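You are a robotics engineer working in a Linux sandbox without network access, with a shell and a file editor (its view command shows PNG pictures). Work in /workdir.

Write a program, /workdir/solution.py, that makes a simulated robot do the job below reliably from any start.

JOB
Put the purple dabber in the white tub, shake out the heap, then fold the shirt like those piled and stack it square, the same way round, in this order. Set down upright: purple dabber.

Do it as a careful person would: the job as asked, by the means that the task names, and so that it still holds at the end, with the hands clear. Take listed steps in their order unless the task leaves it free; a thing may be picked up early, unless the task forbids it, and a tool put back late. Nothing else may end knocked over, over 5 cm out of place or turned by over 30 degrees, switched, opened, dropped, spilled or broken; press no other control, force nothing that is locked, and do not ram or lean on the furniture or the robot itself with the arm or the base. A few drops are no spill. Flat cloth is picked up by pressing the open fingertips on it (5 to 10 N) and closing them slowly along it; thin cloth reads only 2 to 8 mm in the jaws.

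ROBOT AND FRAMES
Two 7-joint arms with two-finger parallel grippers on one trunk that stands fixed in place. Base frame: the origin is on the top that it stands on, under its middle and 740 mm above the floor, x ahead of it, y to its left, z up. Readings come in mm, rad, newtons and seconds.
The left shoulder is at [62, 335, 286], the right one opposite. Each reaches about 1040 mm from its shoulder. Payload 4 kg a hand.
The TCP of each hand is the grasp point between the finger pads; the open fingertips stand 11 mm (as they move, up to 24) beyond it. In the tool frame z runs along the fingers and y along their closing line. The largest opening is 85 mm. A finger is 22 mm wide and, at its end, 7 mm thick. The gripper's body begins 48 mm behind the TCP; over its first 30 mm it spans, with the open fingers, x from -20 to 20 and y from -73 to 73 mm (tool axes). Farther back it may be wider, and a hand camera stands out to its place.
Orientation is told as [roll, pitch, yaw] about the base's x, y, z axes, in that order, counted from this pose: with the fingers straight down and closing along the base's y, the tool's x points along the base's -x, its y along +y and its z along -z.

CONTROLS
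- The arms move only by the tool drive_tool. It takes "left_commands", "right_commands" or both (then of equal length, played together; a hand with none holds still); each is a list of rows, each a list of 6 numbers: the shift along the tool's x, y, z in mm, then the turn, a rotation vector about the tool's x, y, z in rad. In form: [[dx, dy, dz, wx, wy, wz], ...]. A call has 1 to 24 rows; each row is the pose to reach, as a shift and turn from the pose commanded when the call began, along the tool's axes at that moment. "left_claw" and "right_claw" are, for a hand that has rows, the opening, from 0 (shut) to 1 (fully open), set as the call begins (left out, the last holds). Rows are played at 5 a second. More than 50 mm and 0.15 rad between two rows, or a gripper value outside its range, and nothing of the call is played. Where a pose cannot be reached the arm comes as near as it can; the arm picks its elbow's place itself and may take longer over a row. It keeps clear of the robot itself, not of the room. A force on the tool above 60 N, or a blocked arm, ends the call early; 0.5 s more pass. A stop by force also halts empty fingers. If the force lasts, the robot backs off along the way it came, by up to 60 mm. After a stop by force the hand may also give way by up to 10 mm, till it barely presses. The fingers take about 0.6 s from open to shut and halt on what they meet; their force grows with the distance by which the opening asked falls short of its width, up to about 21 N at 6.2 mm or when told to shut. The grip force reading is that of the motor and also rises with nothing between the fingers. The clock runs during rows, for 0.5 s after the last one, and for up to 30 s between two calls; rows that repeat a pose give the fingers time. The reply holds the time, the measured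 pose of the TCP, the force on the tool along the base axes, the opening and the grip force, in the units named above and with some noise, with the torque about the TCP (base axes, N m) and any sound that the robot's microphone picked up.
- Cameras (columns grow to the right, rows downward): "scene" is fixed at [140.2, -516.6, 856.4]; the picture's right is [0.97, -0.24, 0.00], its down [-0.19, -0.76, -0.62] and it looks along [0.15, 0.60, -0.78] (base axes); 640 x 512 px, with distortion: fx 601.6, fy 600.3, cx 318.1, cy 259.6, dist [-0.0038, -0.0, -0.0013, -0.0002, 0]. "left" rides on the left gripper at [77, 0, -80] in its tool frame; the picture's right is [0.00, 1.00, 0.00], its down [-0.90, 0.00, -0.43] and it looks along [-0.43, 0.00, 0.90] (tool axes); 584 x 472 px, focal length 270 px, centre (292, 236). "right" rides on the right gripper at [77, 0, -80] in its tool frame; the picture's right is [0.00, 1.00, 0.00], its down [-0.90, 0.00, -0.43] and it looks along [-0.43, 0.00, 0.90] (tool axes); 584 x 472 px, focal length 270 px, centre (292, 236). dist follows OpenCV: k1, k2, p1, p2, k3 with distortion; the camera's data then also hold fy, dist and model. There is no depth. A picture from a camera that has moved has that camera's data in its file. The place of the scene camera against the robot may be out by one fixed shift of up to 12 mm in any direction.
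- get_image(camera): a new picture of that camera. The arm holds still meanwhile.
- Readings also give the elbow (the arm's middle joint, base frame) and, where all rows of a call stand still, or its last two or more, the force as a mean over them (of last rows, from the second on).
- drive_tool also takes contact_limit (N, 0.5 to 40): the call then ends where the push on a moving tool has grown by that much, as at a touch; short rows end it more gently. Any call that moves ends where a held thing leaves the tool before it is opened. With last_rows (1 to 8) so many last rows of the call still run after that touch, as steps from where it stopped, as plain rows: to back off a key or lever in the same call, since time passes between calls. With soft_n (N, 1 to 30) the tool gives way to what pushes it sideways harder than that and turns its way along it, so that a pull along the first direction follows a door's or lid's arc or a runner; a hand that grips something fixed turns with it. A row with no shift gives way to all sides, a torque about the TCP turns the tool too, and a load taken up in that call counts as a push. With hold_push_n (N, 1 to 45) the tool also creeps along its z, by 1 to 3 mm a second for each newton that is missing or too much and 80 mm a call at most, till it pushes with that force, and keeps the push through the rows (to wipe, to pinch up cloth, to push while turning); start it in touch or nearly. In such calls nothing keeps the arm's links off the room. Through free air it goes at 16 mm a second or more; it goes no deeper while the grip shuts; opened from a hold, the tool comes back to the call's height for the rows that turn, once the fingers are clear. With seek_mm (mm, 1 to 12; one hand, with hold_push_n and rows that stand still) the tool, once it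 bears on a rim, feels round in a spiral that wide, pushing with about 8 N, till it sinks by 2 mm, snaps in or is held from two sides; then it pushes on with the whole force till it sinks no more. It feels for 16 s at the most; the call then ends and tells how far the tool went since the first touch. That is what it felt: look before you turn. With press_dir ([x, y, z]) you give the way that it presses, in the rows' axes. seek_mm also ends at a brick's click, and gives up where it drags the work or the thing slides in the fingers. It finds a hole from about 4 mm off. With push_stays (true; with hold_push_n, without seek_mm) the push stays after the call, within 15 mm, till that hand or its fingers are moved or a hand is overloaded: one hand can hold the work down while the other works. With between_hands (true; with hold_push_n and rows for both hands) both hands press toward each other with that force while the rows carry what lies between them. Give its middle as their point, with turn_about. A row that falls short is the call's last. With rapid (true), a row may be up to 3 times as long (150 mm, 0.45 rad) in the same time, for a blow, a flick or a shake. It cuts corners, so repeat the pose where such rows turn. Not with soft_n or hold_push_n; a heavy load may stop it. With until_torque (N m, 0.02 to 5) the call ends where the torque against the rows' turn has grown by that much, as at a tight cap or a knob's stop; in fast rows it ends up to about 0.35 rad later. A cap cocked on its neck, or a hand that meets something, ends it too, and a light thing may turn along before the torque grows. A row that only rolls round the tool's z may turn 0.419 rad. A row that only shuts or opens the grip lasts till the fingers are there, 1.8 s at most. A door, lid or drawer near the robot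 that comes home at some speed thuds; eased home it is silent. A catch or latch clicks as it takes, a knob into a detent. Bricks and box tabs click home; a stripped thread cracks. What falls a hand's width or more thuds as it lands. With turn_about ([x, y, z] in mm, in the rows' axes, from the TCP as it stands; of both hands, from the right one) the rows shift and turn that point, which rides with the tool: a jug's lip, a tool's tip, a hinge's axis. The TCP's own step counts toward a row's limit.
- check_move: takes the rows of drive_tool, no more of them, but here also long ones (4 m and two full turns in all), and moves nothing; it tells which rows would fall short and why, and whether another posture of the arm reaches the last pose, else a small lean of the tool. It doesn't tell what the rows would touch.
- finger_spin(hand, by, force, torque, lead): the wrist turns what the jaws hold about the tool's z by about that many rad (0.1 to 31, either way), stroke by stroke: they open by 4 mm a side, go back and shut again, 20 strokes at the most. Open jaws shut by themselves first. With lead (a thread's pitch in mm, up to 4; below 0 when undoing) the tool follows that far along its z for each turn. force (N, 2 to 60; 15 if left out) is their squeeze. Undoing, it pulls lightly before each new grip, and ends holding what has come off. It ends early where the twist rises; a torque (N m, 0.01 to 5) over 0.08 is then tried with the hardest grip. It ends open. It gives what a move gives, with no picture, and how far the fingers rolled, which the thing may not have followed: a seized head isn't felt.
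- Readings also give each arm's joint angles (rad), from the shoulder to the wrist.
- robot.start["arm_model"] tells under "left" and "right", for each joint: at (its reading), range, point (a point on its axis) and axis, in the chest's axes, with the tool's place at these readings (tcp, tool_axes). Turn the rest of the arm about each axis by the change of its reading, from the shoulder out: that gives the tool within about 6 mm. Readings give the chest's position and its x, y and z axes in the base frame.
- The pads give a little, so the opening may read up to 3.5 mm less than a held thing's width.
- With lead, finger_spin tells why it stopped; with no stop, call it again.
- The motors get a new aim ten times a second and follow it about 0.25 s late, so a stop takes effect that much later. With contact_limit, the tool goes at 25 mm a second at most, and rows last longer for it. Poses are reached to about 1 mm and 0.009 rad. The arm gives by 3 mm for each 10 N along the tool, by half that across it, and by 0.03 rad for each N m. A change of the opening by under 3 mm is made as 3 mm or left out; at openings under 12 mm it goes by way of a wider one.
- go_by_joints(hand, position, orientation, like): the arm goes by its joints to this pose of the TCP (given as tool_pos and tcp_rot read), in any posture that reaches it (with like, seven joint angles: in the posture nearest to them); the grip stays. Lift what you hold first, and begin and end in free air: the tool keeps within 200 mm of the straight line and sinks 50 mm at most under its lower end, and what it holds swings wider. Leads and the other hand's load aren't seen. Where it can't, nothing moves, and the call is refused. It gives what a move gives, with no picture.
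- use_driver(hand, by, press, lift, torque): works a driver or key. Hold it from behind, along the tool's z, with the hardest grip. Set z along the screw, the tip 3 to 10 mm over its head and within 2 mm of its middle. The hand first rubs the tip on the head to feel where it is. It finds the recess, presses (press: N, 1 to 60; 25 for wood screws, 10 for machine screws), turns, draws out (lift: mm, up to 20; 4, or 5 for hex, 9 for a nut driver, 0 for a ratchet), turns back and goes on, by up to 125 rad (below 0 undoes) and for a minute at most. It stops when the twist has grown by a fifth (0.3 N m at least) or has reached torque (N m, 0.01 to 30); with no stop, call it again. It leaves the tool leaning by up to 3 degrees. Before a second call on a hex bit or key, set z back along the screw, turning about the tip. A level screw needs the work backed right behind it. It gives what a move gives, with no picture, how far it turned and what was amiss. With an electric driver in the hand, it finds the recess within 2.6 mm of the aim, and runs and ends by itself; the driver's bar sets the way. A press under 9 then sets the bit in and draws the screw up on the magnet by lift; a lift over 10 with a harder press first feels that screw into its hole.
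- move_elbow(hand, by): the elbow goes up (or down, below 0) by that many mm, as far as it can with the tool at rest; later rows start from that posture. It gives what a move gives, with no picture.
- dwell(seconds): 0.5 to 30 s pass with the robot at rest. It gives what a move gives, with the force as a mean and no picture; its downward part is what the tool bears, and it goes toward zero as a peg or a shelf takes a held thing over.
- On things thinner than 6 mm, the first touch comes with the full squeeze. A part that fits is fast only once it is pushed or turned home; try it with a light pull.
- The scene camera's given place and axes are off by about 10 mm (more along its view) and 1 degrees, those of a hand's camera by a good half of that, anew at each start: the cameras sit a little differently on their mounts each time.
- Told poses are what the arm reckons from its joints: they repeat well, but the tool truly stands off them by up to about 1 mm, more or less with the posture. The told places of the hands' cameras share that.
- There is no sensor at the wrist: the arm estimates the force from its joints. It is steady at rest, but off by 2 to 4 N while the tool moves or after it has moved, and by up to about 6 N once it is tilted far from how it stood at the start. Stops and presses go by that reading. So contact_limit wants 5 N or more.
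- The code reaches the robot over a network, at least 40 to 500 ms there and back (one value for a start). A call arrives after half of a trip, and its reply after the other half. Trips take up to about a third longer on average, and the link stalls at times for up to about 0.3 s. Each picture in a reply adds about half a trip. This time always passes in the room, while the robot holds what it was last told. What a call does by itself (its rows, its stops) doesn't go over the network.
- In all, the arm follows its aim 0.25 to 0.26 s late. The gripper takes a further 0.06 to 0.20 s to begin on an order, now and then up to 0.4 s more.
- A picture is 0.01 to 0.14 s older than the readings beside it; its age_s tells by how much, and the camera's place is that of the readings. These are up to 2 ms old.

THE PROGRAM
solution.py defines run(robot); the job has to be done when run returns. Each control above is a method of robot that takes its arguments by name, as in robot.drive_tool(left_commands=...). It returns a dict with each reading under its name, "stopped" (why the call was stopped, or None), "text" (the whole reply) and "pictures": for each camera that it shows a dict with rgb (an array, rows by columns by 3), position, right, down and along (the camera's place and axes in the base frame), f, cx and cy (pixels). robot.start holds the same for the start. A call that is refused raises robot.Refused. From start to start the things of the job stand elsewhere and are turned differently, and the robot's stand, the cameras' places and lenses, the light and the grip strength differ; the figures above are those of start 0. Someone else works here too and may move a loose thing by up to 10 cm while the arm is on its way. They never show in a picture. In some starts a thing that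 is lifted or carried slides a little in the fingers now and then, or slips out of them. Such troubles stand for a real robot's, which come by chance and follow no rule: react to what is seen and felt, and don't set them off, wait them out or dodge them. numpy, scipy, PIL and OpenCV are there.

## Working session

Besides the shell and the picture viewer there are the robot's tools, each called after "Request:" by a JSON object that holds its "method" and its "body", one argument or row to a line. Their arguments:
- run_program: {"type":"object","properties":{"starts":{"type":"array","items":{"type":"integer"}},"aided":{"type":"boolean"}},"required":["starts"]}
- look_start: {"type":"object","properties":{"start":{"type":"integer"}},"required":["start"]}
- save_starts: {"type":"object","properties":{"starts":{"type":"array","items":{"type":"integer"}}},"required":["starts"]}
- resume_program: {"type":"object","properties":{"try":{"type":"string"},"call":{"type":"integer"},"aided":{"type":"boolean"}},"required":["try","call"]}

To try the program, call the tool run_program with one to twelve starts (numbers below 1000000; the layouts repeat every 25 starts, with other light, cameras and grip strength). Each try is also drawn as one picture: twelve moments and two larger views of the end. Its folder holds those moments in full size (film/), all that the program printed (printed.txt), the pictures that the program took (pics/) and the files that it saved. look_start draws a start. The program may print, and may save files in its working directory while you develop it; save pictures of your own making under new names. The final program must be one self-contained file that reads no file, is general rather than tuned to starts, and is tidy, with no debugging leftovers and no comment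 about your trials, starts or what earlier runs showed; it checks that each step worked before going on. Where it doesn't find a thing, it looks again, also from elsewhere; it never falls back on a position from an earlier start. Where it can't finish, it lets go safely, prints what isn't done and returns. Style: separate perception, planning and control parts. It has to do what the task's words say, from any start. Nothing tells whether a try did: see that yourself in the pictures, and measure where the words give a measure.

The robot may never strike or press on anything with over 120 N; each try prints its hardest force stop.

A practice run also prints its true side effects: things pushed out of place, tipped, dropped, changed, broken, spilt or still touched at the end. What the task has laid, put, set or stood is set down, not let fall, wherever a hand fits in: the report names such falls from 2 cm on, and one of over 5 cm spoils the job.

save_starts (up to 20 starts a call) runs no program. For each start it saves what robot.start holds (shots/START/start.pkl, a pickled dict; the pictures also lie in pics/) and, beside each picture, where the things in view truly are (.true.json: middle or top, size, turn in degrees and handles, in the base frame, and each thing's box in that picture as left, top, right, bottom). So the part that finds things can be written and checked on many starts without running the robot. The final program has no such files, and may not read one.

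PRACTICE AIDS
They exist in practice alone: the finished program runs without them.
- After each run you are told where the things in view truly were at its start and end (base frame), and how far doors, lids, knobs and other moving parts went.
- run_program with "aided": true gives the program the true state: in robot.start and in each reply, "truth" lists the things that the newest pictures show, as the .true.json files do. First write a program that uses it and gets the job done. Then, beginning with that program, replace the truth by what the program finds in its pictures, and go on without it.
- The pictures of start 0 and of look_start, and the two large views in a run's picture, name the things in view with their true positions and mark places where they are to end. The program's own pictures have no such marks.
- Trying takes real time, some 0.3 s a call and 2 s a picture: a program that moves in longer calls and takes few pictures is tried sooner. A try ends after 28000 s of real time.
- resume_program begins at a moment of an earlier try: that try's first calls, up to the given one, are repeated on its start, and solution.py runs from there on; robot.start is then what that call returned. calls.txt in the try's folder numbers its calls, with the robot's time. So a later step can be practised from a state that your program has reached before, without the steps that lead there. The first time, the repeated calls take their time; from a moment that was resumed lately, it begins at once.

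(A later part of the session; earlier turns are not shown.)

```bash
cd /workdir; cat src/c_plan.py
```

```text
# ----------------------------------------------------------------------------
# Planning
# ----------------------------------------------------------------------------
# A station is a pair of poses, left and right. Its give says how far each pose may be changed
# to suit the arms: in x, y, z, heading, lean across the jaws and lean along the jaws.

FIXED = np.zeros(6)
PINCHING = vec(0, 0, 0, 6, 12, 2)
CARRYING = vec(0, 0, 0, 15, 15, 15)
TRAVELLING = vec(40, 40, 0, 30, 20, 20)
SMOOTHNESS = vec(30, 30, 30, 10, 7, 7)
TRAVEL_HEIGHT = 140.0
SIGHT_ANGLE = 10.5
HOME = np.array([pose((400, y), 396, 0) for y in (300, -300)])


@dataclass
class Scene:
    """What is known to stand round the shirt; the caution is extra room to keep between the arms."""
    table: Block = None
    tub: Block = None
    other_dabber: Block = None
    pile: Block = None
    caution: float = 28.0

    @property
    def tray(self):
        return self.pile and Block(self.pile.frame, tuple(side + 2 * TRAY_BORDER for side in self.pile.size), self.pile.top)

    @property
    def blocks(self):
        return [block for block in (self.tub, self.other_dabber, self.tray) if block]


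def faults(stations, scene):
    """For each station, how far the arms are out of reach, crossed, or too near anything, in several ways."""
    postures = [Posture(hand, stations[..., k, :]) for k, hand in enumerate(HANDS)]
    spheres = [posture.spheres() for posture in postures]
    apart = np.minimum.reduce([sphere_gap(*spheres), sphere_gap(spheres[0], column("right")), sphere_gap(spheres[1], column("left"))])
    excess = [scene.caution - apart, (stations[..., 1, 1] - stations[..., 0, 1] - 40) / 6]
    for posture, (centres, radii) in zip(postures, spheres):
        body, size = centres[..., 1:len(HAND_SPHERES), :], radii[1:len(HAND_SPHERES)]
        room = body[..., 2]
        for block in scene.blocks:
            room = np.minimum(room, np.hypot(np.maximum(block.distance(body), 0), np.maximum(body[..., 2] - block.top, 0)))
        excess += [WRIST_REACH[0] - posture.span, posture.span - WRIST_REACH[1], 4 * (posture.bend - WRIST_BEND),
                   4 * (np.abs(posture.roll) - WRIST_ROLL), -body_gap(posture.hand, centres, radii), (size - room).max(-1),
                   (REAR_LIMIT - posture.rearmost_elbow()) / 2]
    return np.logaddexp(0, np.stack(excess, -1) / 3)


def strain(stations, scene):
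    return (faults(stations, scene) ** 2).sum(-1)


def settle(wish, give, scene, chained=True):
    """Change wished stations, within their give, till they suit the arms. Returns them and their cost."""
    count = len(wish)
    turn = np.tile(np.eye(6), (count, 2, 1, 1))
    turn[..., 4:, 4:] = np.stack([np.moveaxis(unit(wish[..., 3] + side), 0, -1) for side in (0, 90)], -2)
    moves = np.zeros((count, 12, 2, 6))
    moves[:, :6, 0], moves[:, 6:, 1] = np.moveaxis(turn * np.broadcast_to(give, wish.shape)[..., None], 1, 0)
    change = linalg.block_diag(*(moves / SMOOTHNESS).reshape(count, 12, 12).transpose(0, 2, 1))
    steps = (change[12:] - change[:-12]) * chained
    stiffness = np.eye(12 * count) + steps.T @ steps
    nudges = 0.02 * np.concatenate([np.zeros((count, 1, 2, 6)), moves], 1)
    x, best = np.zeros(12 * count), (np.inf, wish)
    for _ in range(16):
        stations = wish + np.einsum("nv,nvhp->nhp", x.reshape(count, 12), moves)
        found = faults(stations[:, None] + nudges, scene)
        cost = x @ stiffness @ x + (found[:, 0] ** 2).sum()
        best = min(best, (cost, stations), key=lambda item: item[0])
        slopes = (found[:, 1:] - found[:, :1]) / 0.02
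        step = linalg.solve(stiffness + linalg.block_diag(*(slopes @ slopes.transpose(0, 2, 1))),
                            stiffness @ x + np.einsum("nvf,nf->nv", slopes, found[:, 0]).ravel(), assume_a="pos")
        if np.abs(step).max() < 0.02:
            break
        x -= 0.7 * np.clip(step, -1, 1)
    return best[1], best[0]


def blend(points, spacing):
    """Rows between given ones, so that no column changes by more than its spacing; without the first row."""
    rows = []
    for a, b in zip(points[:-1], points[1:]):
        count = max(1, int(np.ceil((np.abs(b - a) / spacing).max())))
        rows += list(np.linspace(a, b, count + 1)[1:])
    return np.array(rows)


def lifted(station, z):
    """The station with both hands at least this high."""
    station = np.array(station)
    station[..., 2] = np.maximum(station[..., 2], z)
    return station


def plan_rise(now, z, scene):
    return settle(np.array([now, lifted(now, z)]), np.array([FIXED, CARRYING])[:, None], scene)[0][1:]


def plan_travel(start, goal, scene):
    """A way for both hands through free air: straight, or else one after the other, or round by their homes."""
    first, last = lifted(start, TRAVEL_HEIGHT), lifted(goal, TRAVEL_HEIGHT)
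    detours = [[np.array([last[0], first[1]])], [np.array([first[0], last[1]])]]
    detours += [[np.where(np.arange(2)[:, None] == k, HOME, end) for end in (first, last)] for k in (0, 1)]
    options = []
    for detour in ([], *detours):
        way = blend([start, first, *detour, last, goal], vec(70, 70, 150, 35, 15, 15))
        give = np.tile(TRAVELLING, (len(way) + 1, 2, 1))
        give[0], give[1], give[-2], give[-1] = FIXED, CARRYING, CARRYING, FIXED
        stations, cost = settle(np.concatenate([start[None], way]), give, scene)
        options.append((cost + len(way), stations[1:]))
        halfway = np.linspace(stations[:-1], stations[1:], 3)
        if faults(halfway, scene).max() < faults(np.array([start, goal]), scene).max() + 2.5:
            return stations[1:]
    return min(options, key=lambda option: option[0])[1]


def resting_pose(hand, work, heading):
    """Where a hand waits while the other one is busy at a given place."""
    side = 1 if hand == "left" else -1
    place = vec(400, side * np.clip(side * work[1] + 380, -50, 750))
    arm = bearing(place - SHOULDER[hand][:2])
    return pose(place, 200, np.clip(heading, arm - 120, arm + 120))


def alone(hand, poses, now, work):
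    """Stations with one hand at these poses and the other one out of its way."""
    k = HANDS.index(hand)
    stations = np.zeros(np.shape(poses)[:-1] + (2, 6))
    stations[..., k, :], stations[..., 1 - k, :] = poses, resting_pose(HANDS[1 - k], work, now[1 - k, 3])
    return stations


def turning_cost(stations, now):
    return (((stations[..., 3] - now[:, 3]) / 90) ** 2).sum(-1)


def plan_look(now, target, z, distance, headings, scene):
    """The hand and the station for a picture of a place from above, in the middle of what the fingers leave free."""
    sight = vec(-np.sin(np.radians(SIGHT_ANGLE)), 0, np.cos(np.radians(SIGHT_ANGLE)))
    options = []
    for hand in HANDS:
        toward = unit(bearing(SHOULDER[hand][:2] - target))
        choices = [(heading + turns, slant) for heading in headings for turns in (-360, 0, 360) for slant in range(-15, 46, 5)]
        poses = np.array([pose((0, 0), 0, heading, slant * toward - SIGHT_ANGLE * unit(heading)) for heading, slant in choices])
        tcp, axes = tool_frames(poses)
        poses[:, :3] = at_height(target, z) - tcp - axes @ (CAMERA_IN_TOOL + distance * sight)
        stations = alone(hand, poses, now, target)
        costs = strain(stations, scene) + (np.array(choices)[:, 1] / 8) ** 2 + turning_cost(stations, now)
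        options.append((costs.min(), hand, stations[costs.argmin()]))
    return min(options, key=lambda option: option[0])[1:]


# The dabber

KNOB_GRIP_HEIGHT, KNOB_HEIGHT, LYING_DROOP = 25.0, 44.0, 9.0


@dataclass
class Transfer:
    """One hand's poses for taking the dabber and for setting it down."""
    hand: str
    take: np.ndarray
    put: np.ndarray


def best_transfer(now, takes, puts, costs, scene):
    """Of pairs of poses with given costs, the pair and the hand that suit the arms best."""
    options = []
    for k, hand in enumerate(HANDS):
        cost = costs + ((puts[:, 3] - takes[:, 3]) / 90) ** 2 + ((takes[:, 3] - now[k, 3]) / 90) ** 2
        for poses in (takes, lifted(takes, TRAVEL_HEIGHT), lifted((takes + puts) / 2, 60), lifted(puts, TRAVEL_HEIGHT), puts):
            cost = cost + strain(alone(hand, poses, now, poses[0, :2]), scene)
        options.append((cost.min(), Transfer(hand, takes[cost.argmin()], puts[cost.argmin()])))
    return min(options, key=lambda option: option[0])[1]


def plan_into_tub(now, dabber, scene):
    """Move the standing dabber into the tub, away from the one that is there and with room for the jaws."""
    goal, away = scene.tub.place, scene.tub.frame.heading
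    if scene.other_dabber:
        away = bearing(goal - scene.other_dabber.place)
        goal = goal + np.clip(56 - length(goal - scene.other_dabber.place), 0, 26) * unit(away)
    choices = list(itertools.product(range(-270, 271, 15), away + np.arange(-360, 361, 180), range(-30, 31, 10)))
    takes = np.array([pose(dabber.place, KNOB_GRIP_HEIGHT, first, lean * unit(first)) for first, _, lean in choices])
    puts = np.array([pose(goal, KNOB_GRIP_HEIGHT + TUB_FLOOR, last, lean * unit(last)) for _, last, lean in choices])
    return best_transfer(now, takes, puts, (np.array(choices)[:, 2] / 10) ** 2, scene)


def plan_righting(now, dabber, goal, scene):
    """Take the lying dabber by its knob and stand it at the goal; where the hand has no room to lean, lay it there."""
    in_tub = scene.tub.distance(dabber.place) < 0
    cramped = min(block.distance(dabber.place + 30 * unit(dabber.lying)) for block in scene.blocks) < 25 or in_tub
    takes, puts, costs = [], [], []
    for turn, swing, lean in itertools.product(range(-540, 541, 180), range(-180, 181, 30), (0,) if cramped else (0, 44, 55)):
        heading, tip = dabber.lying + turn, np.radians(lean)
        place = dabber.place + (KNOB_HEIGHT - DABBER_HEIGHT / 2 - 11 * np.sin(tip)) * unit(dabber.lying)
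        z = 2 + FINGER_WIDTH / 2 * np.sin(tip)
        takes.append(pose(place, z + TUB_FLOOR * in_tub, heading, lean * unit(dabber.lying)))
        z, after = (KNOB_HEIGHT - 11 * np.sin(tip), lean - 90 - LYING_DROOP) if lean else (z, 0)
        puts.append(pose(goal, z, heading + swing, after * unit(dabber.lying + swing)))
        costs.append(0 if lean else 12)
    return best_transfer(now, np.array(takes), np.array(puts), np.array(costs), scene)


def plan_low_way(transfer, blocks):
    """Poses from taking to just over the place of setting down, no higher than the things in the way call for."""
    way = blend([transfer.take, transfer.put], vec(30, 30, 30, 15, 8, 8))
    way = np.vstack([transfer.take, way])
    tops = np.max([np.where(block.distance(way) < 32, block.top, 0) for block in blocks], 0)
    tipped = length(transfer.take[4:] - transfer.put[4:]) > 60
    way[:, 2] += ndimage.maximum_filter1d(tops, 3) + (35 if tipped else 10)
    return way


# The shirt

HANG_HEIGHT, SLEEVE_SPAN, HEM_INSET = 500.0, 455.0, 20.0
HEM_SPAN = HEM_WIDTH - 2 * HEM_INSET + 3
# Outlines that must lie on the free table, from the hem toward the collar.
SHORT_LAY = [(a, t) for a in np.linspace(25, 325, 9) for t in (-175, -90, 0, 90, 175)]
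FLAT_LAY = ([(a, t) for a in np.linspace(0, 400, 11) for t in (-160, -80, 0, 80, 160)]
            + [(a, t) for a in (260, 320, 380) for t in (-200, 200)] + [(435, t) for t in (-70, 0, 70)])
HALF_LAY = [(a, t) for a in (0, 60) for t in (-165, -80, 0, 80, 165)] + [(a, t) for a in (120, 180) for t in (-200, -100, 0, 100, 200)] + [
    (235, t) for t in (-70, 0, 70)]
ACROSS_THE_FRONT = [side + turn for side in (-90, 90) for turn in range(-30, 31, 10)]


@dataclass
class Pinch:
    """A place on the cloth and the direction in which the jaws close on it."""
    place: np.ndarray
    jaws: float


def bar(middle, z, facing, span, lean=0.0):
    """Two hands that hold an edge of cloth between them, as [x, y, z, facing, span, lean].

    The facing is across the edge. The lean tips the bodies of both hands that way.
    """
    return vec(middle[0], middle[1], z, facing, span, lean)


def bar_between(port, starboard):
    """The bar between two pinches, with the first on the left of its facing."""
    line = port.place - starboard.place
    return bar((port.place + starboard.place) / 2, 0, bearing(line) - 90, length(line))


@dataclass
class Hold:
    """Whether the left hand is on the left of a bar's facing (1) or on its right (-1), and how the hands are turned."""
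    side: int
    turns: np.ndarray

    def line(self, facing):
        """The direction from the right hand to the left one; it is never that of crossed arms, -90."""
        return 90 + wrap(facing + 90 * self.side - 90)

    def stations(self, bars):
        """Stations along a row of bars, from the first one on."""
        bars = np.array(bars)
        bars[:, 3] = self.line(bars[:, 3])
        bars = np.vstack([bars[:1], *([blend(bars, vec(70, 70, 90, 20, 120, 20))] if len(bars) > 1 else [])])
        return np.array([[pose((x, y) + end * span / 2 * unit(line), z, line + turn, lean * unit(line - 90 * self.side))
                          for end, turn in zip((1, -1), self.turns)] for x, y, z, line, span, lean in bars])


def plan_hold(now, port, starboard, bars, scene):
    """The best way for the two hands to take two pinches and follow the bars: hold, first station and cost."""
    bars = [bar_between(port, starboard), *bars]
    options = []
    for side in (1, -1):
        line = Hold(side, np.zeros(2)).line(bars[0][3])
        first = vec(*[wrap(pinch.jaws + 90 - line) for pinch in (port, starboard)[::side]])
        for extra in itertools.product((-360, -180, 0, 180), repeat=2):
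            hold = Hold(side, first + extra)
            wish = np.array([hold.stations([b])[0] for b in bars])
            rolls = np.abs([Posture(hand, wish[:, k]).roll for k, hand in enumerate(HANDS)])
            crossed = (wish[:, 1, 1] - wish[:, 0, 1]).max() > 150
            if rolls[:, 0].max() < WRIST_ROLL + 15 and rolls.max() < WRIST_ROLL + 70 and not crossed:
                give = np.array([PINCHING] + [CARRYING] * (len(bars) - 1))[:, None]
                stations, cost = settle(wish, give, scene, chained=False)
                options.append((hold, stations[0], cost + 0.3 * turning_cost(wish[0], now)))
    return min(options, key=lambda option: option[2], default=(None, None, np.inf))


def plan_carry(now, hold, bars, scene):
    """Stations from the present one, which is at the first bar, along the other bars."""
    wish = hold.stations(bars)
    wish[..., 3:] += (now - wish[0])[:, 3:] * (0.7 ** np.arange(len(wish)))[:, None, None]
    give = np.tile(CARRYING, (len(wish), 2, 1))
    give[0] = FIXED
    return settle(wish, give, scene)[0][1:]


def standing_on(station, z, opening):
    """The station at which the lowest edges of the fingertips, at this opening, are at a given height."""
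    station = np.array(station)
    lean = np.radians(station[:, 4:])
    across = np.abs((lean * unit(station[:, 3]).T).sum(-1))
    drawn_in = finger_reach(0.0) - finger_reach(opening)
    station[:, :2] -= drawn_in * lean
    station[:, 2] = z + FINGER_WIDTH / 2 * np.sin(across) - drawn_in * np.cos(length(lean))
    return station


def free_room(places, scene):
    """How far places on the table are from where cloth may not lie."""
    return np.minimum.reduce([scene.tub.distance(places) - 15, scene.tray.distance(places) + 12,
                              10 - scene.table.distance(places), length(places) - 70, places[..., 0] - 30,
                              *[length(places - SHOULDER[hand][:2]) - 70 for hand in HANDS]])


def free_places(scene, footprint, headings, worked):
    """Frames at which a footprint lies clear of everything and the worked places are in easy reach, with their costs."""
    places = grid((-200, 900), (-1300, 1300), 10)
    room = free_room(places, scene)
    origins = grid((50, 620), (-700, 701), 10).reshape(-1, 2)
    options = []
    for heading in headings:
        axes = Frame(vec(0, 0), heading).axes
        covered = (origins[:, None] + np.array(footprint) @ axes - places[0, 0]) / 10
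        clear = ndimage.map_coordinates(room, [covered[..., 0], covered[..., 1]], order=1, mode="nearest").min(1)
        hands = origins[:, None] + np.array(worked) @ axes
        far = np.maximum(*[length(hands - SHOULDER[hand][:2]) for hand in HANDS])
        cost = (np.maximum(0, 35 - clear) / 7) ** 2 + ((np.maximum(0, far - 560) / 70) ** 2).sum(1)
        cost += ((np.maximum(0, 230 - hands[..., 0]) / 90) ** 2).sum(1)
        options.append((cost.min(), Frame(origins[cost.argmin()], heading)))
    return sorted(options, key=lambda option: option[0])


@dataclass
class Hang:
    """How to take the shirt, the bars up to where it hangs, and where it is to be laid."""
    cost: float
    hold: Hold
    station: np.ndarray
    way: list
    place: Frame


def corner_pinch(corner):
    return Pinch(corner.place - 13 * unit(corner.outward), corner.outward + 90)


def pinch_height(pinch, scene):
    """The height of what lies under a pinch, or None if the fingers have no even ground there."""
    if scene.pile.distance(pinch.place) < -3:
        return scene.pile.top
    tips = pinch.place + np.outer((-26, 0, 26), unit(pinch.jaws))
    room = min(scene.tub.distance(tips).min(), scene.tray.distance(tips).min(), -scene.table.distance(pinch.place))
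    return 0.0 if room > 12 else None


def hem_pinches(frame, width):
    """Pinches on both corners of the hem, such that their bar faces away from the shirt."""
    return [Pinch(frame.world((0.85 * HEM_INSET, side * (width / 2 - 0.85 * HEM_INSET))), frame.heading - 45 * side)
            for side in (-1, 1)]


def short_lay(place, span):
    """Bars that hang a shirt by two corners over a place and lay its lower part out behind them."""
    narrow = min(span, 300)
    return [bar(place.world((a, 0)), z, place.heading, width, lean) for a, z, width, lean in (
        (20, HANG_HEIGHT - 20, span, 0), (20, 365, span, 0), (110, 250, span, 0), (235, 140, (span + narrow) / 2, 0),
        (285, 55, narrow, 10))]


def cheapest(places, plan):
    """The best of the plans for some places, which come with their own costs, the lowest first."""
    best = None
    for cost, place in places:
        if best is None or cost < best.cost:
            option = plan(place)
            option.cost = cost + option.cost / 3
            best = option if best is None or option.cost < best.cost else best
    return best


def awkwardness(place, scene):
    """A cost for a high hang with one hand behind the other, and for the turn that is left to do before stacking.

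    The shirt is best picked up for stacking with its collar away from the pile.
    """
    ready = scene.pile.frame.heading - 90 * np.sign(scene.pile.place[1])
    return 15 * np.sin(np.radians(place.heading)) ** 2 + (wrap(place.heading - ready) / 40) ** 2


def plan_corner_hang(now, pinches, scene):
    """Take the shirt by two corners and lay it toward the facing of their bar."""
    start = bar_between(*pinches)

    def plan(place):
        lay = short_lay(place, max(start[4], 380))
        way = [start, bar(start[:2], 130, start[3], start[4] + 20),
               bar((2 * start[:2] + lay[0][:2]) / 3, HANG_HEIGHT - 40, start[3], max(start[4], 300)), lay[0]]
        hold, station, effort = plan_hold(now, *pinches, way[2:] + lay[-2:], scene)
        effort += plan_hold(now, *hem_pinches(Frame(place.world((60, 0)), place.heading), HEM_WIDTH), [], scene)[2]
        return Hang(effort + awkwardness(place, scene), hold, station, way, place)

    headings = 15 * np.round(start[3] / 15) + np.arange(-90, 91, 15)
    return cheapest(free_places(scene, SHORT_LAY, headings, [(60, 0), (285, 0)]), plan)


def flat_lay(place, span=HEM_SPAN):
    """Bars that hang a shirt by its hem and lay it out flat from the collar on."""
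    return [bar(place.world((a, 0)), z, place.heading + 180, span, lean) for a, z, lean in (
        (412, HANG_HEIGHT + 20, 0), (412, 420, 0), (272, 235, 0), (142, 105, 5), (22, 20, 10))]


def plan_hem_hang(now, pinches, scene):
    """Take the shirt by its hem and lay it flat where the hands can take it again at its waist."""
    start = bar_between(*pinches)
    span = min(start[4], HEM_SPAN)

    def plan(place):
        lay = flat_lay(place, span)
        way = [start, bar(start[:2] - 30 * unit(start[3]), 60, start[3], span),
               bar(start[:2] - 170 * unit(start[3]), HANG_HEIGHT, start[3], span), lay[0]]
        hold, station, effort = plan_hold(now, *pinches, way[2:] + lay[2::2], scene)
        effort += plan_hold(now, *waist_pinches(place, SHIRT_LENGTH / 2, (-HEM_WIDTH / 2, HEM_WIDTH / 2)), [], scene)[2]
        return Hang(effort + awkwardness(place, scene), hold, station, way, place)

    return cheapest(free_places(scene, FLAT_LAY, range(-180, 180, 10), [(20, 0), (200, 0), (410, 0)]), plan)


def plan_put_down(now, hand, scene):
    """Stations at which one hand lifts the shirt clear and draws it out on the free table."""
    k = HANDS.index(hand)
    options = []
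    for cost, place in free_places(scene, FLAT_LAY, ACROSS_THE_FRONT, [(20, 0), (410, 0)])[:4]:
        way = [now[k], lifted(now[k], HANG_HEIGHT + 60)]
        for along, z in ((400, HANG_HEIGHT + 60), (400, 480), (30, 30)):
            spot = place.world((along, 0))
            way.append(pose(spot, z, bearing(spot - SHOULDER[hand][:2])))
        wish = np.array([now, *[alone(hand, row, now, row) for row in way[1:]]])
        wish = np.concatenate([now[None], blend(wish, vec(70, 70, 90, 25, 15, 15))])
        give = np.tile(TRAVELLING, (len(wish), 2, 1))
        give[0] = FIXED
        stations, effort = settle(wish, give, scene)
        options.append((cost + effort / 10, stations[1:], place))
    return min(options, key=lambda option: option[0])[1:]


def waist_pinches(shirt, line, sides):
    return [Pinch(shirt.world((line, across)), shirt.heading) for across in (sides[0] + 22, sides[1] - 22)]


def plan_half_fold(now, pinches, scene):
    """Lift the flat shirt by its waist, so that it hangs folded, and lay it, turned toward the pile, with its lower half underneath."""
    start = bar_between(*pinches)
    span = start[4] + 3
    lift = [bar(start[:2] - back * unit(start[3]), z, start[3], span) for back, z in ((10, 25), (180, 210), (170, 290))]

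    def plan(place):
        lay = [bar(place.world((along, 0)), z, place.heading + 180, span, lean) for along, z, lean in (
            (215, 290, 0), (215, 232, 0), (120, 125, 10), (40, 50, 22), (-3, 16, 25))]
        hold, station, effort = plan_hold(now, *pinches, [lift[-1], lay[0], lay[-1]], scene)
        return Hang(effort + plan_stack(now, place, scene).cost, hold, station, [start, *lift, *lay], place)

    return cheapest(free_places(scene, HALF_LAY, range(-180, 180, 15), [(0, -135), (0, 135), (215, -135), (215, 135)]), plan)


def plan_stack(now, half, scene):
    """Lift the halved shirt by the line of one side fold and drape it on the pile.

    The far sleeve and side land first, and are covered on the way back; the near ones swing under by their weight.
    """
    pile, options = scene.pile, []
    top = Frame(pile.frame.world((pile.size[0] / 2, 0)), pile.frame.heading + 180)
    for side in (1, -1):
        pinches = [Pinch(half.world((along, side * (pile.size[1] / 2 + 1))), half.heading + 90) for along in (20, 176)][::side]
        start = bar_between(*pinches)
        goal, facing, span = top.world((98, side * pile.size[1] / 2)), top.heading + 90 * side, start[4] + 3
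        lift = [bar(start[:2] + out * unit(start[3]), z, start[3], span) for out, z in ((-10, 25), (-200, 220), (-170, 360))]
        drape = [bar(goal + out * unit(facing), pile.top + z, facing, span, lean) for out, z, lean in (
            (-60, 315, 0), (-115, 262, 0), (-150, 225, 0), (-210, 175, 0), (-165, 150, 0), (-125, 115, 5), (-50, 45, 20), (-12, 18, 25))]
        hold, station, cost = plan_hold(now, *pinches, [lift[-1], drape[0], drape[3], drape[-1]], scene)
        options.append(Hang(cost, hold, station, [start, *lift, *drape], top))
    return min(options, key=lambda option: option.cost)
```

```bash
cd /workdir; cat src/d_act.py
```

```text
# ----------------------------------------------------------------------------
# Control
# ----------------------------------------------------------------------------

class Interrupted(Exception):
    """A move did not go as planned; the step has to be looked at again."""


class Rig:
    """The two arms and their cameras."""

    def __init__(self, robot, scene):
        self.robot, self.scene, self.readings = robot, scene, robot.start
        self.now = self.measured()
        self.openings = np.full(2, FULL_OPENING)
        self.shifts = {}

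    def measured(self):
        frames = [(vec(*self.readings[hand + "_tool_pos"]),
                   Rotation.from_euler("xyz", self.readings[hand + "_tcp_rot"]).as_matrix() @ TOOL_AT_ZERO) for hand in HANDS]
        return np.array([pose_of(hand, *frame) for hand, frame in zip(HANDS, frames)])

    def widths(self):
        return vec(*[self.readings[hand + "_grip_width"] for hand in HANDS])

    def holding(self):
        return (self.openings == 0) & (self.widths() > 0.6)

    # Keeping the arms in the posture that the plans count on

    def swing_to(self, k, goal):
        """Bring one arm by its joints to a pose, with the elbow up."""
        posture = Posture(HANDS[k], goal)
        try:
            self.readings = self.robot.go_by_joints(
                hand=HANDS[k], position=posture.tcp.tolist(), like=posture.joints(),
                orientation=Rotation.from_matrix(posture.axes @ TOOL_AT_ZERO).as_euler("xyz").tolist())
        except self.robot.Refused as refusal:
            raise Interrupted(refusal)
        self.now = np.where(np.arange(2)[:, None] == k, self.measured(), self.now)

    def go_home(self):
        """Bring both arms to where they overlook the table; one may have to make way for the other."""
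        away = [0, 1]
        for k in away * 2:
            with suppress(Interrupted):
                if k in away:
                    self.rise(TRAVEL_HEIGHT * (np.arange(2) == k))
                    self.swing_to(k, HOME[k])
                    away.remove(k)

    def raise_elbows(self):
        for hand, row in zip(HANDS, self.now):
            astray = Posture(hand, row).elbow - self.readings[hand + "_elbow"]
            if length(astray) > 65:
                self.readings = self.robot.move_elbow(hand=hand, by=float(max(astray[2], 0) + 10))

    def unwind(self):
        """Set the joints of an arm right that has wound itself up; its hand must be empty."""
        for k, hand in enumerate(HANDS):
            astray = np.abs(vec(*Posture(hand, self.now[k]).joints()) - self.readings[hand + "_joint angles"])
            if np.degrees(astray[:3].max()) > 45 and self.now[k, 2] > TRAVEL_HEIGHT - 5:
                with suppress(Interrupted):
                    self.swing_to(k, self.now[k])

    # Moving

    def rows_to(self, stations, step):
        """Stations at the spacing of the robot's rows."""
        rows, stations = [], np.concatenate([self.now[None], stations])
        for a, b in zip(stations[:-1], stations[1:]):
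            turn = np.radians(np.abs(b[:, 3] - a[:, 3]) + length(b[:, 4:] - a[:, 4:]))
            count = max(1, np.ceil(length(b[:, :3] - a[:, :3]).max() / step), np.ceil(turn.max() / 0.135))
            rows += list(np.linspace(a, b, int(count) + 1)[1:])
        return np.array(rows)

    def drive(self, stations, opening=None, step=45.0, **options):
        """Move both hands through stations. With a contact limit, returns whether they met something."""
        rows = self.rows_to(stations, step)
        if opening is not None:
            self.openings = np.broadcast_to(opening, 2).astype(float)
            options.update({hand + "_claw": float(width / FULL_OPENING) for hand, width in zip(HANDS, self.openings)})
        for part in np.array_split(rows, (len(rows) + 23) // 24):
            (places, axes), (place, frame) = tool_frames(part), tool_frames(self.now)
            for k, hand in enumerate(HANDS):
                turns = Rotation.from_matrix(frame[k].T @ axes[:, k]).as_rotvec()
                options[hand + "_commands"] = np.c_[(places[:, k] - place[k]) @ frame[k], turns].tolist()
            self.readings = self.robot.drive_tool(**options)
            self.now, stopped = part[-1], self.readings["stopped"]
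            short = "out of reach" in self.readings["text"] or length(self.measured()[:, :3] - self.now[:, :3]).max() > 15
            if stopped or short:
                self.now = self.measured()
                if stopped and "contact_limit" in options and "left the tool" not in stopped:
                    return True
                self.scene.caution = min(self.scene.caution + 10 * ("other arm" in self.readings["text"]), 50)
                raise Interrupted(stopped or "an arm fell short of its pose")
        return False

    def follow(self, stations, opening=None, step=45.0):
        """Drive a long way in parts, and bring the elbows back up after each."""
        for part in np.array_split(stations, (len(stations) + 4) // 5):
            self.drive(part, opening, step)
            self.raise_elbows()

    def set_jaws(self, opening):
        self.drive([self.now], opening)

    def rise(self, z):
        if (self.now[:, 2] < z - 5).any():
            self.drive(plan_rise(self.now, z, self.scene))

    def travel(self, goal, opening):
        """Move the empty hands to a station; where they are held up, start again from home."""
        for tries_left in (2, 1, 0):
            try:
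                self.unwind()
                return self.follow(plan_travel(self.now, goal, self.scene), opening)
            except Interrupted:
                if not tries_left:
                    raise
                self.go_home()

    # Looking

    def picture(self, hand):
        picture = self.robot.get_image(camera=hand)["pictures"][hand]
        if self.shifts.get(hand) is None and self.widths()[HANDS.index(hand)] > FULL_OPENING - 1:
            self.shifts[hand] = camera_shift(picture)
        other = 1 - HANDS.index(hand)
        parts = [*map(column, HANDS), (MAST_SPHERES[:, :3], MAST_SPHERES[:, 3]), Posture(HANDS[other], self.now[other]).spheres()]
        return View(picture, np.zeros(3) if self.shifts.get(hand) is None else self.shifts[hand], parts)

    def look(self, target, z, distance, headings):
        """A view of a place from above, with empty hands."""
        hand, station = plan_look(self.now, target, z, distance, headings, self.scene)
        self.travel(station, FULL_OPENING)
        return self.picture(hand)

    # Handling cloth

    def pinch(self, station, opening, thickness=0.0):
        """Press the open fingertips of both hands on the cloth and shut them."""
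        if station is None:
            raise Interrupted("the hands cannot take the shirt there")
        z = thickness + vec(*[pinch_height(Pinch(row[:2], row[3] + 90), self.scene) or 0 for row in station])
        self.travel(standing_on(station, z + 90, opening), opening)
        for deeper in (0, 1.5):
            self.drive([standing_on(station, z + height, opening) for height in (15, -deeper)], opening)
            self.set_jaws(0)
            if self.holding().all():
                return
            self.set_jaws(opening)
        raise Interrupted("a pinch took no cloth")

    def carry(self, hold, bars, step=45.0):
        """Move the pinched cloth along bars."""
        self.follow(plan_carry(self.now, hold, bars, self.scene), step=step)
        if not self.holding().all():
            raise Interrupted("the cloth slipped out of a hand")

    def let_go(self, opening):
        self.set_jaws(np.maximum(opening, self.openings))
        with suppress(Interrupted):
            self.rise(np.clip(self.now[:, 2] + 110, TRAVEL_HEIGHT, TRAVEL_HEIGHT + 40))
```

```bash
cd /workdir; cat src/e_job.py
```

```text
class Job:
    """The steps of the job; each looks before it acts and checks what came of it."""

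    def __init__(self, robot):
        self.scene = Scene()
        self.rig = Rig(robot, self.scene)
        self.dabber = self.shirt = None

    # Finding things

    def locate(self, name, find, guess, z, distance, headings=range(-180, 180, 30)):
        """Look at a thing from above: where it should be, and failing that all over the table."""
        search = [vec(340, y) for y in (0, -560, 560, -250, 250)]
        aim, sightings = guess, 0
        while aim is not None or search:
            if aim is None:
                thing = find(self.rig.look(search.pop(0), 0, 560, (0,)))
            else:
                thing = find(self.rig.look(aim, z, distance, headings))
                sightings += thing is not None
                if thing and (sightings > 2 or not thing.cut and length(thing.place - aim) < distance / 4):
                    return thing
                distance = min(distance * 1.15, 620) if thing and thing.cut else distance
            aim = thing and thing.place
        raise Unfinished(f"the {name} was not found")

    def survey(self):
        self.rig.go_home()
        views = [self.rig.picture(hand) for hand in HANDS]
        self.scene.table = find_table(views)

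        def first(name, find, z, distance):
            seen = sorted(filter(None, map(find, views)), key=lambda thing: thing.cut)
            return seen[0] if seen else self.locate(name, find, None, z, distance)

        self.scene.pile = first("pile", find_pile, PILE_HEIGHT, 380)
        self.shirt = first("shirt", lambda view: find_shirt(view, 20), 0, 420)
        self.scene.tub = first("tub", find_tub, TUB_HEIGHT, 300)
        self.dabber = first("purple dabber", find_dabber, 25, 260)
        if self.scene.pile.cut:
            self.see_pile()

    def see_tub(self):
        """Look at the tub and return the view."""
        scene, views = self.scene, []

        def find(view):
            views.append(view)
            return find_tub(view, scene.tub.place) or find_tub(view)

        scene.tub = self.locate("tub", find, scene.tub.place, TUB_HEIGHT, 280)
        scene.other_dabber = find_in_tub(views[-1], scene.tub)
        return views[-1]

    def see_pile(self):
        self.scene.pile = self.locate("pile", find_pile, self.scene.pile.place, PILE_HEIGHT, 360)

    def see_shirt(self, guess, heading, z, distance):
        headings = [wrap(heading + turn) for turn in (0, 90, 180, 270)]
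        self.shirt = self.locate("shirt", lambda view: find_shirt(view, z), guess, z, distance, headings)

    # The dabber

    def put_dabber_in_tub(self):
        scene, free_spot = self.scene, self.dabber.place
        for _ in range(8):
            try:
                seen = find_dabber(self.see_tub())
                if seen and seen.lying is None and scene.tub.distance(seen.place) < 3 - DABBER_WIDTH / 2:
                    return
                self.dabber = self.locate("purple dabber", find_dabber, (seen or self.dabber).place, 25, 240)
                if self.dabber.lying is None:
                    self.move_dabber(plan_into_tub(self.rig.now, self.dabber, scene))
                else:
                    self.move_dabber(plan_righting(self.rig.now, self.dabber, free_spot, scene))
            except Interrupted as trouble:
                log('trouble', trouble)
                self.release_dabber()
        raise Unfinished("the purple dabber does not stand in the tub")

    def release_dabber(self):
        """After a mishap, set down what is still in the jaws and lift the hands."""
        rig = self.rig
        with suppress(Interrupted):
            if rig.holding().any():
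                below = rig.now.copy()
                below[rig.holding(), 2] = np.minimum(below[rig.holding(), 2], KNOB_GRIP_HEIGHT - 2)
                rig.drive([below], step=4, contact_limit=6)
        with suppress(Interrupted):
            rig.let_go(50)

    def move_dabber(self, transfer):
        rig, hand, k = self.rig, transfer.hand, HANDS.index(transfer.hand)
        jaws = np.arange(2) == k

        def stations(*poses):
            return [alone(hand, row, rig.now, row) for row in poses]

        def set_down(goal):
            for limit in (6, 12):
                if rig.now[k, 2] > goal[2] + 2:
                    rig.drive(stations(goal - pose((0, 0), 2, 0)), step=4, contact_limit=limit)
            self.dabber = Dabber(goal[:2])
            rig.let_go(np.where(jaws, 44, FULL_OPENING))

        # It may have been moved while the hand came, so the hand goes down only when it is still right below.
        rig.travel(*stations(lifted(transfer.take, DABBER_HEIGHT + 20)), FULL_OPENING)
        seen = find_dabber(rig.picture(hand))
        if seen is None or length(seen.place - self.dabber.place) > 8:
            self.dabber = seen or self.dabber
            raise Interrupted("the dabber is not under the hand")
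        transfer.take[:2] += seen.place - self.dabber.place
        rig.set_jaws(np.where(jaws, 60 if self.dabber.lying is None else 46, FULL_OPENING))
        rig.drive(stations(transfer.take), step=6, contact_limit=12)
        rig.set_jaws(np.where(jaws, 0, FULL_OPENING))
        if not 12 < rig.widths()[k] < DABBER_WIDTH + 4:
            raise Interrupted("the dabber is not in the jaws")
        way = plan_low_way(transfer, [*self.scene.blocks, self.shirt.block(HEAP_HEIGHT)])
        try:
            rig.drive(stations(*way), step=30)
        finally:
            self.dabber = Dabber(rig.now[k, :2])
        if self.scene.tub.distance(transfer.put) < 0 and not shows_tub(rig.picture(hand), self.scene.tub):
            rig.drive(stations(*lifted(way[::-1], way[-1, 2] + 8)), step=30)
            set_down(transfer.take)
        else:
            set_down(transfer.put)

    # The shirt

    def stretch_and_shake(self, hang, span):
        """Draw the hands apart till the cloth is taut, up to a given span, and shake it. Returns the span."""
        rig, start = self.rig, hang.way[-1]
        rig.carry(hang.hold, hang.way)
        if span > start[4] + 3:
            wider = plan_carry(rig.now, hang.hold, [start, bar(start[:2], start[2], start[3], span)], self.scene)
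            taut = rig.drive(wider, contact_limit=7)
            span = length(rig.now[0, :2] - rig.now[1, :2]) - 8 * taut
        bars = [bar(start[:2], start[2] - dip, start[3], span) for dip in (0, 0, 90)]
        high, low = plan_carry(rig.now, hang.hold, bars, self.scene)[[0, -1]]
        rig.drive([low, high, low, high, high], step=140, rapid=True)
        return span

    def hang_by_corners(self, corners):
        """Lift the shirt by two corners, shake it and lay its lower part out. Returns the frame of the lay."""
        rig = self.rig
        hang = plan_corner_hang(rig.now, [corner_pinch(corner) for corner in corners], self.scene)
        rig.pinch(hang.station, 42)
        span = self.stretch_and_shake(hang, max(SLEEVE_SPAN, hang.way[-1][4]))
        rig.carry(hang.hold, short_lay(hang.place, span - 6))
        rig.let_go(42)
        self.see_shirt(hang.place.world((180, 0)), hang.place.heading, 3, 500)
        return hang.place

    def hang_by_hem(self, pinches):
        """Lift the shirt by its hem, shake it and lay it flat. Returns the frame at its hem."""
        rig = self.rig
        hang = plan_hem_hang(rig.now, pinches, self.scene)
        rig.pinch(hang.station, 36)
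        rig.carry(hang.hold, flat_lay(hang.place, self.stretch_and_shake(hang, HEM_SPAN)))
        rig.let_go(42)
        self.see_shirt(hang.place.world((210, 0)), hang.place.heading, 3, 560)
        return along_the_sides(self.shirt, hang.place)

    def put_down(self):
        """After a mishap, get the shirt out of the hands and onto the free table. Returns about where it lies."""
        rig = self.rig
        place = rig.now[:, :2].mean(0) if (rig.openings == 0).any() else self.shirt.place
        if rig.holding().any() and rig.now[:, 2].max() > 70:
            k = int(np.argmax(rig.widths() * rig.holding()))
            with suppress(Interrupted):
                rig.set_jaws(np.where(np.arange(2) == k, 0, 42))
                way, lay = plan_put_down(rig.now, HANDS[k], self.scene)
                rig.follow(way)
                place = lay.world((230, 0))
        rig.let_go(42)
        return place

    def shake_out(self):
        """Get the shirt to lie flat with its print up; returns the frame at its hem."""
        def usable(corner):
            return pinch_height(corner_pinch(corner), self.scene) is not None

        lay = None
        for _ in range(6):
            *corners, misfit = find_hem(self.shirt, lay and lay.heading)
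            log('hem', corners, misfit, 'roof', self.shirt.roof, 'area', self.shirt.area)
            if misfit > 22 or not all(map(usable, corners)):
                lay = self.hang_by_corners(far_corners(self.shirt, usable))
                continue
            lay = self.hang_by_hem(hem_pinches(hem_frame(*corners), length(corners[0].place - corners[1].place)))
            report(self.shirt, lay)
            if lies_flat(self.shirt, lay):
                if self.shirt.roof is not None:
                    return lay
                lay = self.hang_by_corners(shoulders(self.shirt, lay))
        raise Interrupted("the shirt does not lie flat")

    def fold_in_half(self, shirt):
        """Fold the lower half of the flat shirt under; returns the frame at the fold."""
        rig, wanted = self.rig, self.scene.pile.size[0]
        line = collar_tips(self.shirt, shirt) - wanted + 6
        sides = np.median(self.shirt.sides(shirt, line - np.arange(0, 50, 10.0)), 1)
        fold = plan_half_fold(rig.now, waist_pinches(shirt, line, sides), self.scene)
        rig.pinch(fold.station, 38)
        rig.carry(fold.hold, fold.way, step=32)
        rig.let_go(44)
        self.see_pile()
        self.see_shirt(fold.place.world((wanted / 2, 0)), fold.place.heading, 8, 480)
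        half = across_the_fold(self.shirt, fold.place)
        report(self.shirt, half)
        if abs(collar_tips(self.shirt, half) - wanted) > 20 or self.shirt.roof is None:
            raise Interrupted("the fold across the shirt is not in its place")
        return half

    def stack(self, half):
        """Fold the sides of the halved shirt under while laying it on the pile."""
        rig, pile = self.rig, self.scene.pile
        fold = plan_stack(rig.now, half, self.scene)
        rig.pinch(fold.station, 40, 1)
        rig.carry(fold.hold, fold.way[:5], step=38)
        rig.carry(fold.hold, fold.way[4:], step=25)
        rig.let_go(47)
        self.see_shirt(pile.place, pile.frame.heading, PILE_HEIGHT + 15, 420)
        report(self.shirt, fold.place)
        log('packet_error', packet_error(self.shirt, pile))
        if packet_error(self.shirt, pile) > 0 or self.shirt.roof is None:
            raise Interrupted("the shirt does not lie neatly on the pile")

    def fold_and_stack(self):
        mishap = None
        for _ in range(5):
            try:
                self.see_shirt(self.put_down() if mishap else self.shirt.place, 0, 8, 520 if mishap else 340)
                return self.stack(self.fold_in_half(self.shake_out()))
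            except Interrupted as trouble:
                log('trouble', trouble)
                mishap = trouble
        raise Unfinished(mishap)


def run(robot):
    job = Job(robot)
    steps = [("finding the things", job.survey),
             ("putting the purple dabber in the tub", job.put_dabber_in_tub),
             ("shaking out, folding and stacking the shirt", job.fold_and_stack),
             ("checking that the dabber still stands in the tub", job.put_dabber_in_tub)]
    for done, (_, step) in enumerate(steps):
        try:
            step()
        except (Unfinished, Interrupted, robot.Refused) as trouble:
            print(f"Not done: {'; '.join(name for name, _ in steps[done:])} ({trouble}).")
            with suppress(Interrupted, robot.Refused):
                if job.rig.holding().any():
                    job.put_down()
            break
    job.rig.go_home()
```

```bash
cd /workdir; ls; ls dev; ls tries 2>/dev/null | tail -20; cat dev/log.py; cat dev/build.sh; cat dev/sm.sh; cat dev/lg.sh; cat dev/fin.py; cat dev/tr.py; nproc; free -g
```

```text
dev
pics
runs
shots
solution.py
src
src_v2
start0
viz
build.sh
c1.py
c2.py
c3.py
c4.py
c5.py
cam.py
crop.py
dry.py
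ds.py
e1.py
e10.py
e11.py
e12.py
e13.py
e14.py
e15.py
e16.py
e17.py
e2.py
e3.py
e4.py
e5.py
e6.py
e7.py
e8.py
e9.py
fake.py
fin.py
hm.py
k1.py
k2.py
k3.py
k4.py
last.py
lay.py
lg.sh
lib0.py
lib1.py
log.py
m1.py
m2.py
montage.py
ov.py
p1.py
p2.py
p3.py
r1.py
r2.py
r3.py
room.py
row.py
show.py
sim.py
simall.sh
sm.sh
sv.py
t1.py
t2.py
t3.py
top.py
tr.py
x1.py
x2.py
x3.py
x4.py
xb.sh
xhead.py


# ---- development logging ----
import time, json, builtins, traceback
np.set_printoptions(precision=0, suppress=True, linewidth=200)
_LOG = open('log.txt', 'w'); _T = time.time(); _C = time.process_time()
def log(*a):
    _LOG.write(' '.join(map(str, a)) + '\n'); _LOG.flush()
def _dev(rep, h):
    p = pose_of(h, vec(*rep[h + "_tool_pos"]), Rotation.from_euler("xyz", rep[h + "_tcp_rot"]).as_matrix() @ TOOL_AT_ZERO)
    _RAW.write(json.dumps([h] + [list(map(float, rep[h + k])) for k in ('_tool_pos', '_tcp_rot', '_elbow', '_joint angles')]) + '\n'); _RAW.flush()
    return length(Posture(h, p).elbow - rep[h + '_elbow'])
_RAW = open('raw.txt', 'w')
def peek(job): job.rig.robot.get_image(camera='scene')
class _Spy:
    def __init__(s, robot): s.r = robot; s.Refused = robot.Refused; s.n = 0; s.start = robot.start
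    def __getattr__(s, name):
        def call(**kw):
            s.n += 1
            rep = getattr(s.r, name)(**kw)
            who = '<'.join(f.name for f in traceback.extract_stack()[-2:-6:-1] if f.name not in ('drive', 'call'))
            if 'left_tool_pos' in rep:
                g = lambda v: ' '.join(f'{x:.0f}' for x in v)
                extra = [l for l in rep['text'].split('\n') if not l.startswith(('left_', 'right_', 'chest', 'clock', 'left joints', 'right joints'))]
                log(f"#{s.n} {who} t={rep['clock']} ({time.time()-_T:.0f}s cpu {time.process_time()-_C:.0f}) " + ' '.join(
                    f"{h[0].upper()}({g(rep[h+'_tool_pos'])}) w{rep[h+'_grip_width']} F({g(rep[h+'_force'])}) e{_dev(rep, h):.0f}" for h in HANDS), rep['stopped'] or '', extra or '')
            else:
                log(f"#{s.n} {who} {name} {kw}")
                for t in rep.get('truth') or []:
                    if t.get('name', '').startswith('yellow'): log('   truth', {k: v for k, v in t.items() if k not in ('name', 'box')}.__repr__().replace('.0', ''))
            return rep
        return call
_run = run
def run(robot):
    spy = _Spy(robot)
    if 'left_tool_pos' not in robot.start: spy.start = spy.dwell(seconds=0.5)
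    try: _run(spy)
    except Exception: log(traceback.format_exc()); builtins.print(traceback.format_exc().splitlines()[-1])
def report(o, frame):
    st = np.arange(10, 450, 30.0); st = st[st < frame.local(o.points)[:, 0].max()]
    log('frame', frame, 'area', round(o.area), 'cut', o.cut, 'roof', None if o.roof is None else frame.local(o.roof))
    log('   sides', *o.sides(frame, st)); log('   ends', *o.ends(frame, np.arange(-90, 91, 15)))
def _tell(name):
    f = globals()[name]
    def g(*a, **k):
        t = time.process_time(); r = f(*a, **k)
        log(f'  {name} {time.process_time()-t:.1f}s ->', ' '.join(repr(r).split()).replace('np.float64','').replace('array','')[:700] if not isinstance(r, Hang) else f'{r.cost:.1f} {r.hold} {r.place} {r.station.tolist()!r:.0}'); return r
    globals()[name] = g
for _n in ('plan_into_tub', 'plan_righting', 'shows_tub', 'plan_corner_hang', 'plan_hem_hang', 'plan_half_fold', 'find_dabber', 'find_tub', 'find_pile', 'camera_shift'): _tell(_n)
#!/bin/bash
# build.sh job_file [nolog]
cd /workdir; cat src/a_head.py src/b_see.py src/c_plan.py src/d_act.py $1 > solution.py; [ "$2" = nolog ] || cat dev/log.py >> solution.py
# summary of the logs of one run
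for d in /workdir/runs/$1_start*; do echo "== $(basename $d)"; grep -a '^  plan_\(corner\|hem\|half\|right\)\|^trouble\|^packet\|^frame\|^   sides\|^   ends\|^hem\|out of reach\|Error\|left the tool\|force' $d/log.txt | grep -av 'dabber\|set_down' | sed 's/np.float64//g; s/array//g; s/Corner(place=(\(\[[^]]*\]\))[^C]*angle=([0-9.]*))/\1/g; s/\([0-9]\)\.[0-9]\{3,\}/\1/g; s/Frame(origin=//; s/Hold(side=//; s/heading=//; s/\.\([], ]\)/\1/g' | tr -s ' ' | cut -c1-${2:-200}; done
grep -v '^  find\|^  camera\|^find_pile' /workdir/runs/$1*/log.txt | sed 's/np.float64//g; s/array//g' | grep -v 'travel\|let_go\|get_image' | cut -c1-260
import sys,glob,os,re
from cam import *; from montage import *
# fin.py run starts... : last hand picture, top view about the pile, with the pile's outline
ims=[]
for s in sys.argv[2:]:
    d=f'/workdir/runs/{sys.argv[1]}_start{s}' if '_' not in s else f'/workdir/runs/{s}'
    fs=sorted(glob.glob(d+'/pics/*_left.png')+glob.glob(d+'/pics/*_right.png'))
    l=[x for x in open(d+'/log.txt') if 'find_pile' in x and 'Block' in x][-1]
    m=re.search(r'origin=\(\[ *([-\d.]+), *([-\d.]+)\]\), heading=\(?([-\d.]+)',l); x,y,h=map(float,m.groups())
    sc=0.6; R=190
    import json
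    def off(f):
        c=json.load(open(f[:-3]+'json')); return np.hypot(c['position'][0]-x,c['position'][1]-y)
    fs=[f for f in fs[-3:] if off(f)<330] or fs
    im=ortho(load(fs[-1]),int(x)-R,int(x)+R,int(y)-R,int(y)+R,60,sc).copy()
    n=im.shape[0]; M=cv2.getRotationMatrix2D((n/2,n/2),-h,1); im=cv2.warpAffine(im,M,(n,n))
    for g,c in ((0,(0,0,255)),(25,(255,0,0))):
        cv2.rectangle(im,(int(n/2-(94.5+g)/sc),int(n/2-(114.5+g)/sc)),(int(n/2+(94.5+g)/sc),int(n/2+(114.5+g)/sc)),c,1)
    ims.append(lab(im,s))
save('/workdir/viz/t.png',mont(ims,min(len(ims),4),0.6))
import sys,re,glob,ast,numpy as np
np.set_printoptions(precision=0,suppress=True,linewidth=220)
# truth of the shirt in each reported frame
for d in sorted(glob.glob(f'/workdir/runs/{sys.argv[1]}_start*')):
    T=None; cam=''; n=0
    for l in open(d+'/log.txt'):
        if 'get_image' in l and 'camera' in l: cam=l.split("'")[-2][0]
        if l.startswith('   truth'): T=ast.literal_eval(l[9:].strip())
        if l.startswith('frame') and T:
            x,y,h=map(float,re.search(r'\[ *([-\d.]+), *([-\d.]+)\]\), heading=(?:np.float64\()?([-\d.]+)',l).groups()); h=np.radians(h)
            A=np.array([[np.cos(h),np.sin(h)],[-np.sin(h),np.cos(h)]]); f=lambda p:np.c_[(np.atleast_2d(p)[:,:2]-[x,y])@A.T,np.atleast_2d(p)[:,2]]
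            g=lambda p:' '.join('(%.0f,%.0f,%.0f)'%tuple(v) for v in f(np.array(p)))
            c=np.array(T['corners']); c=c[np.argsort(f(c)[:,0])]
            if len(sys.argv)<3 or str(n) in sys.argv[2]: print(d.split('_start')[1],cam,'corners',g(c),'hem',g(T['own_corners'][:2]),'slv',g(T['own_corners'][2:]),'neck',g(T['neck']),'top',T['top_z'],T['lies_open'])
            n+=1
2
               total        used        free      shared  buff/cache   available
Mem:               3           0           3           0           0           3
Swap:              0           0           0
```

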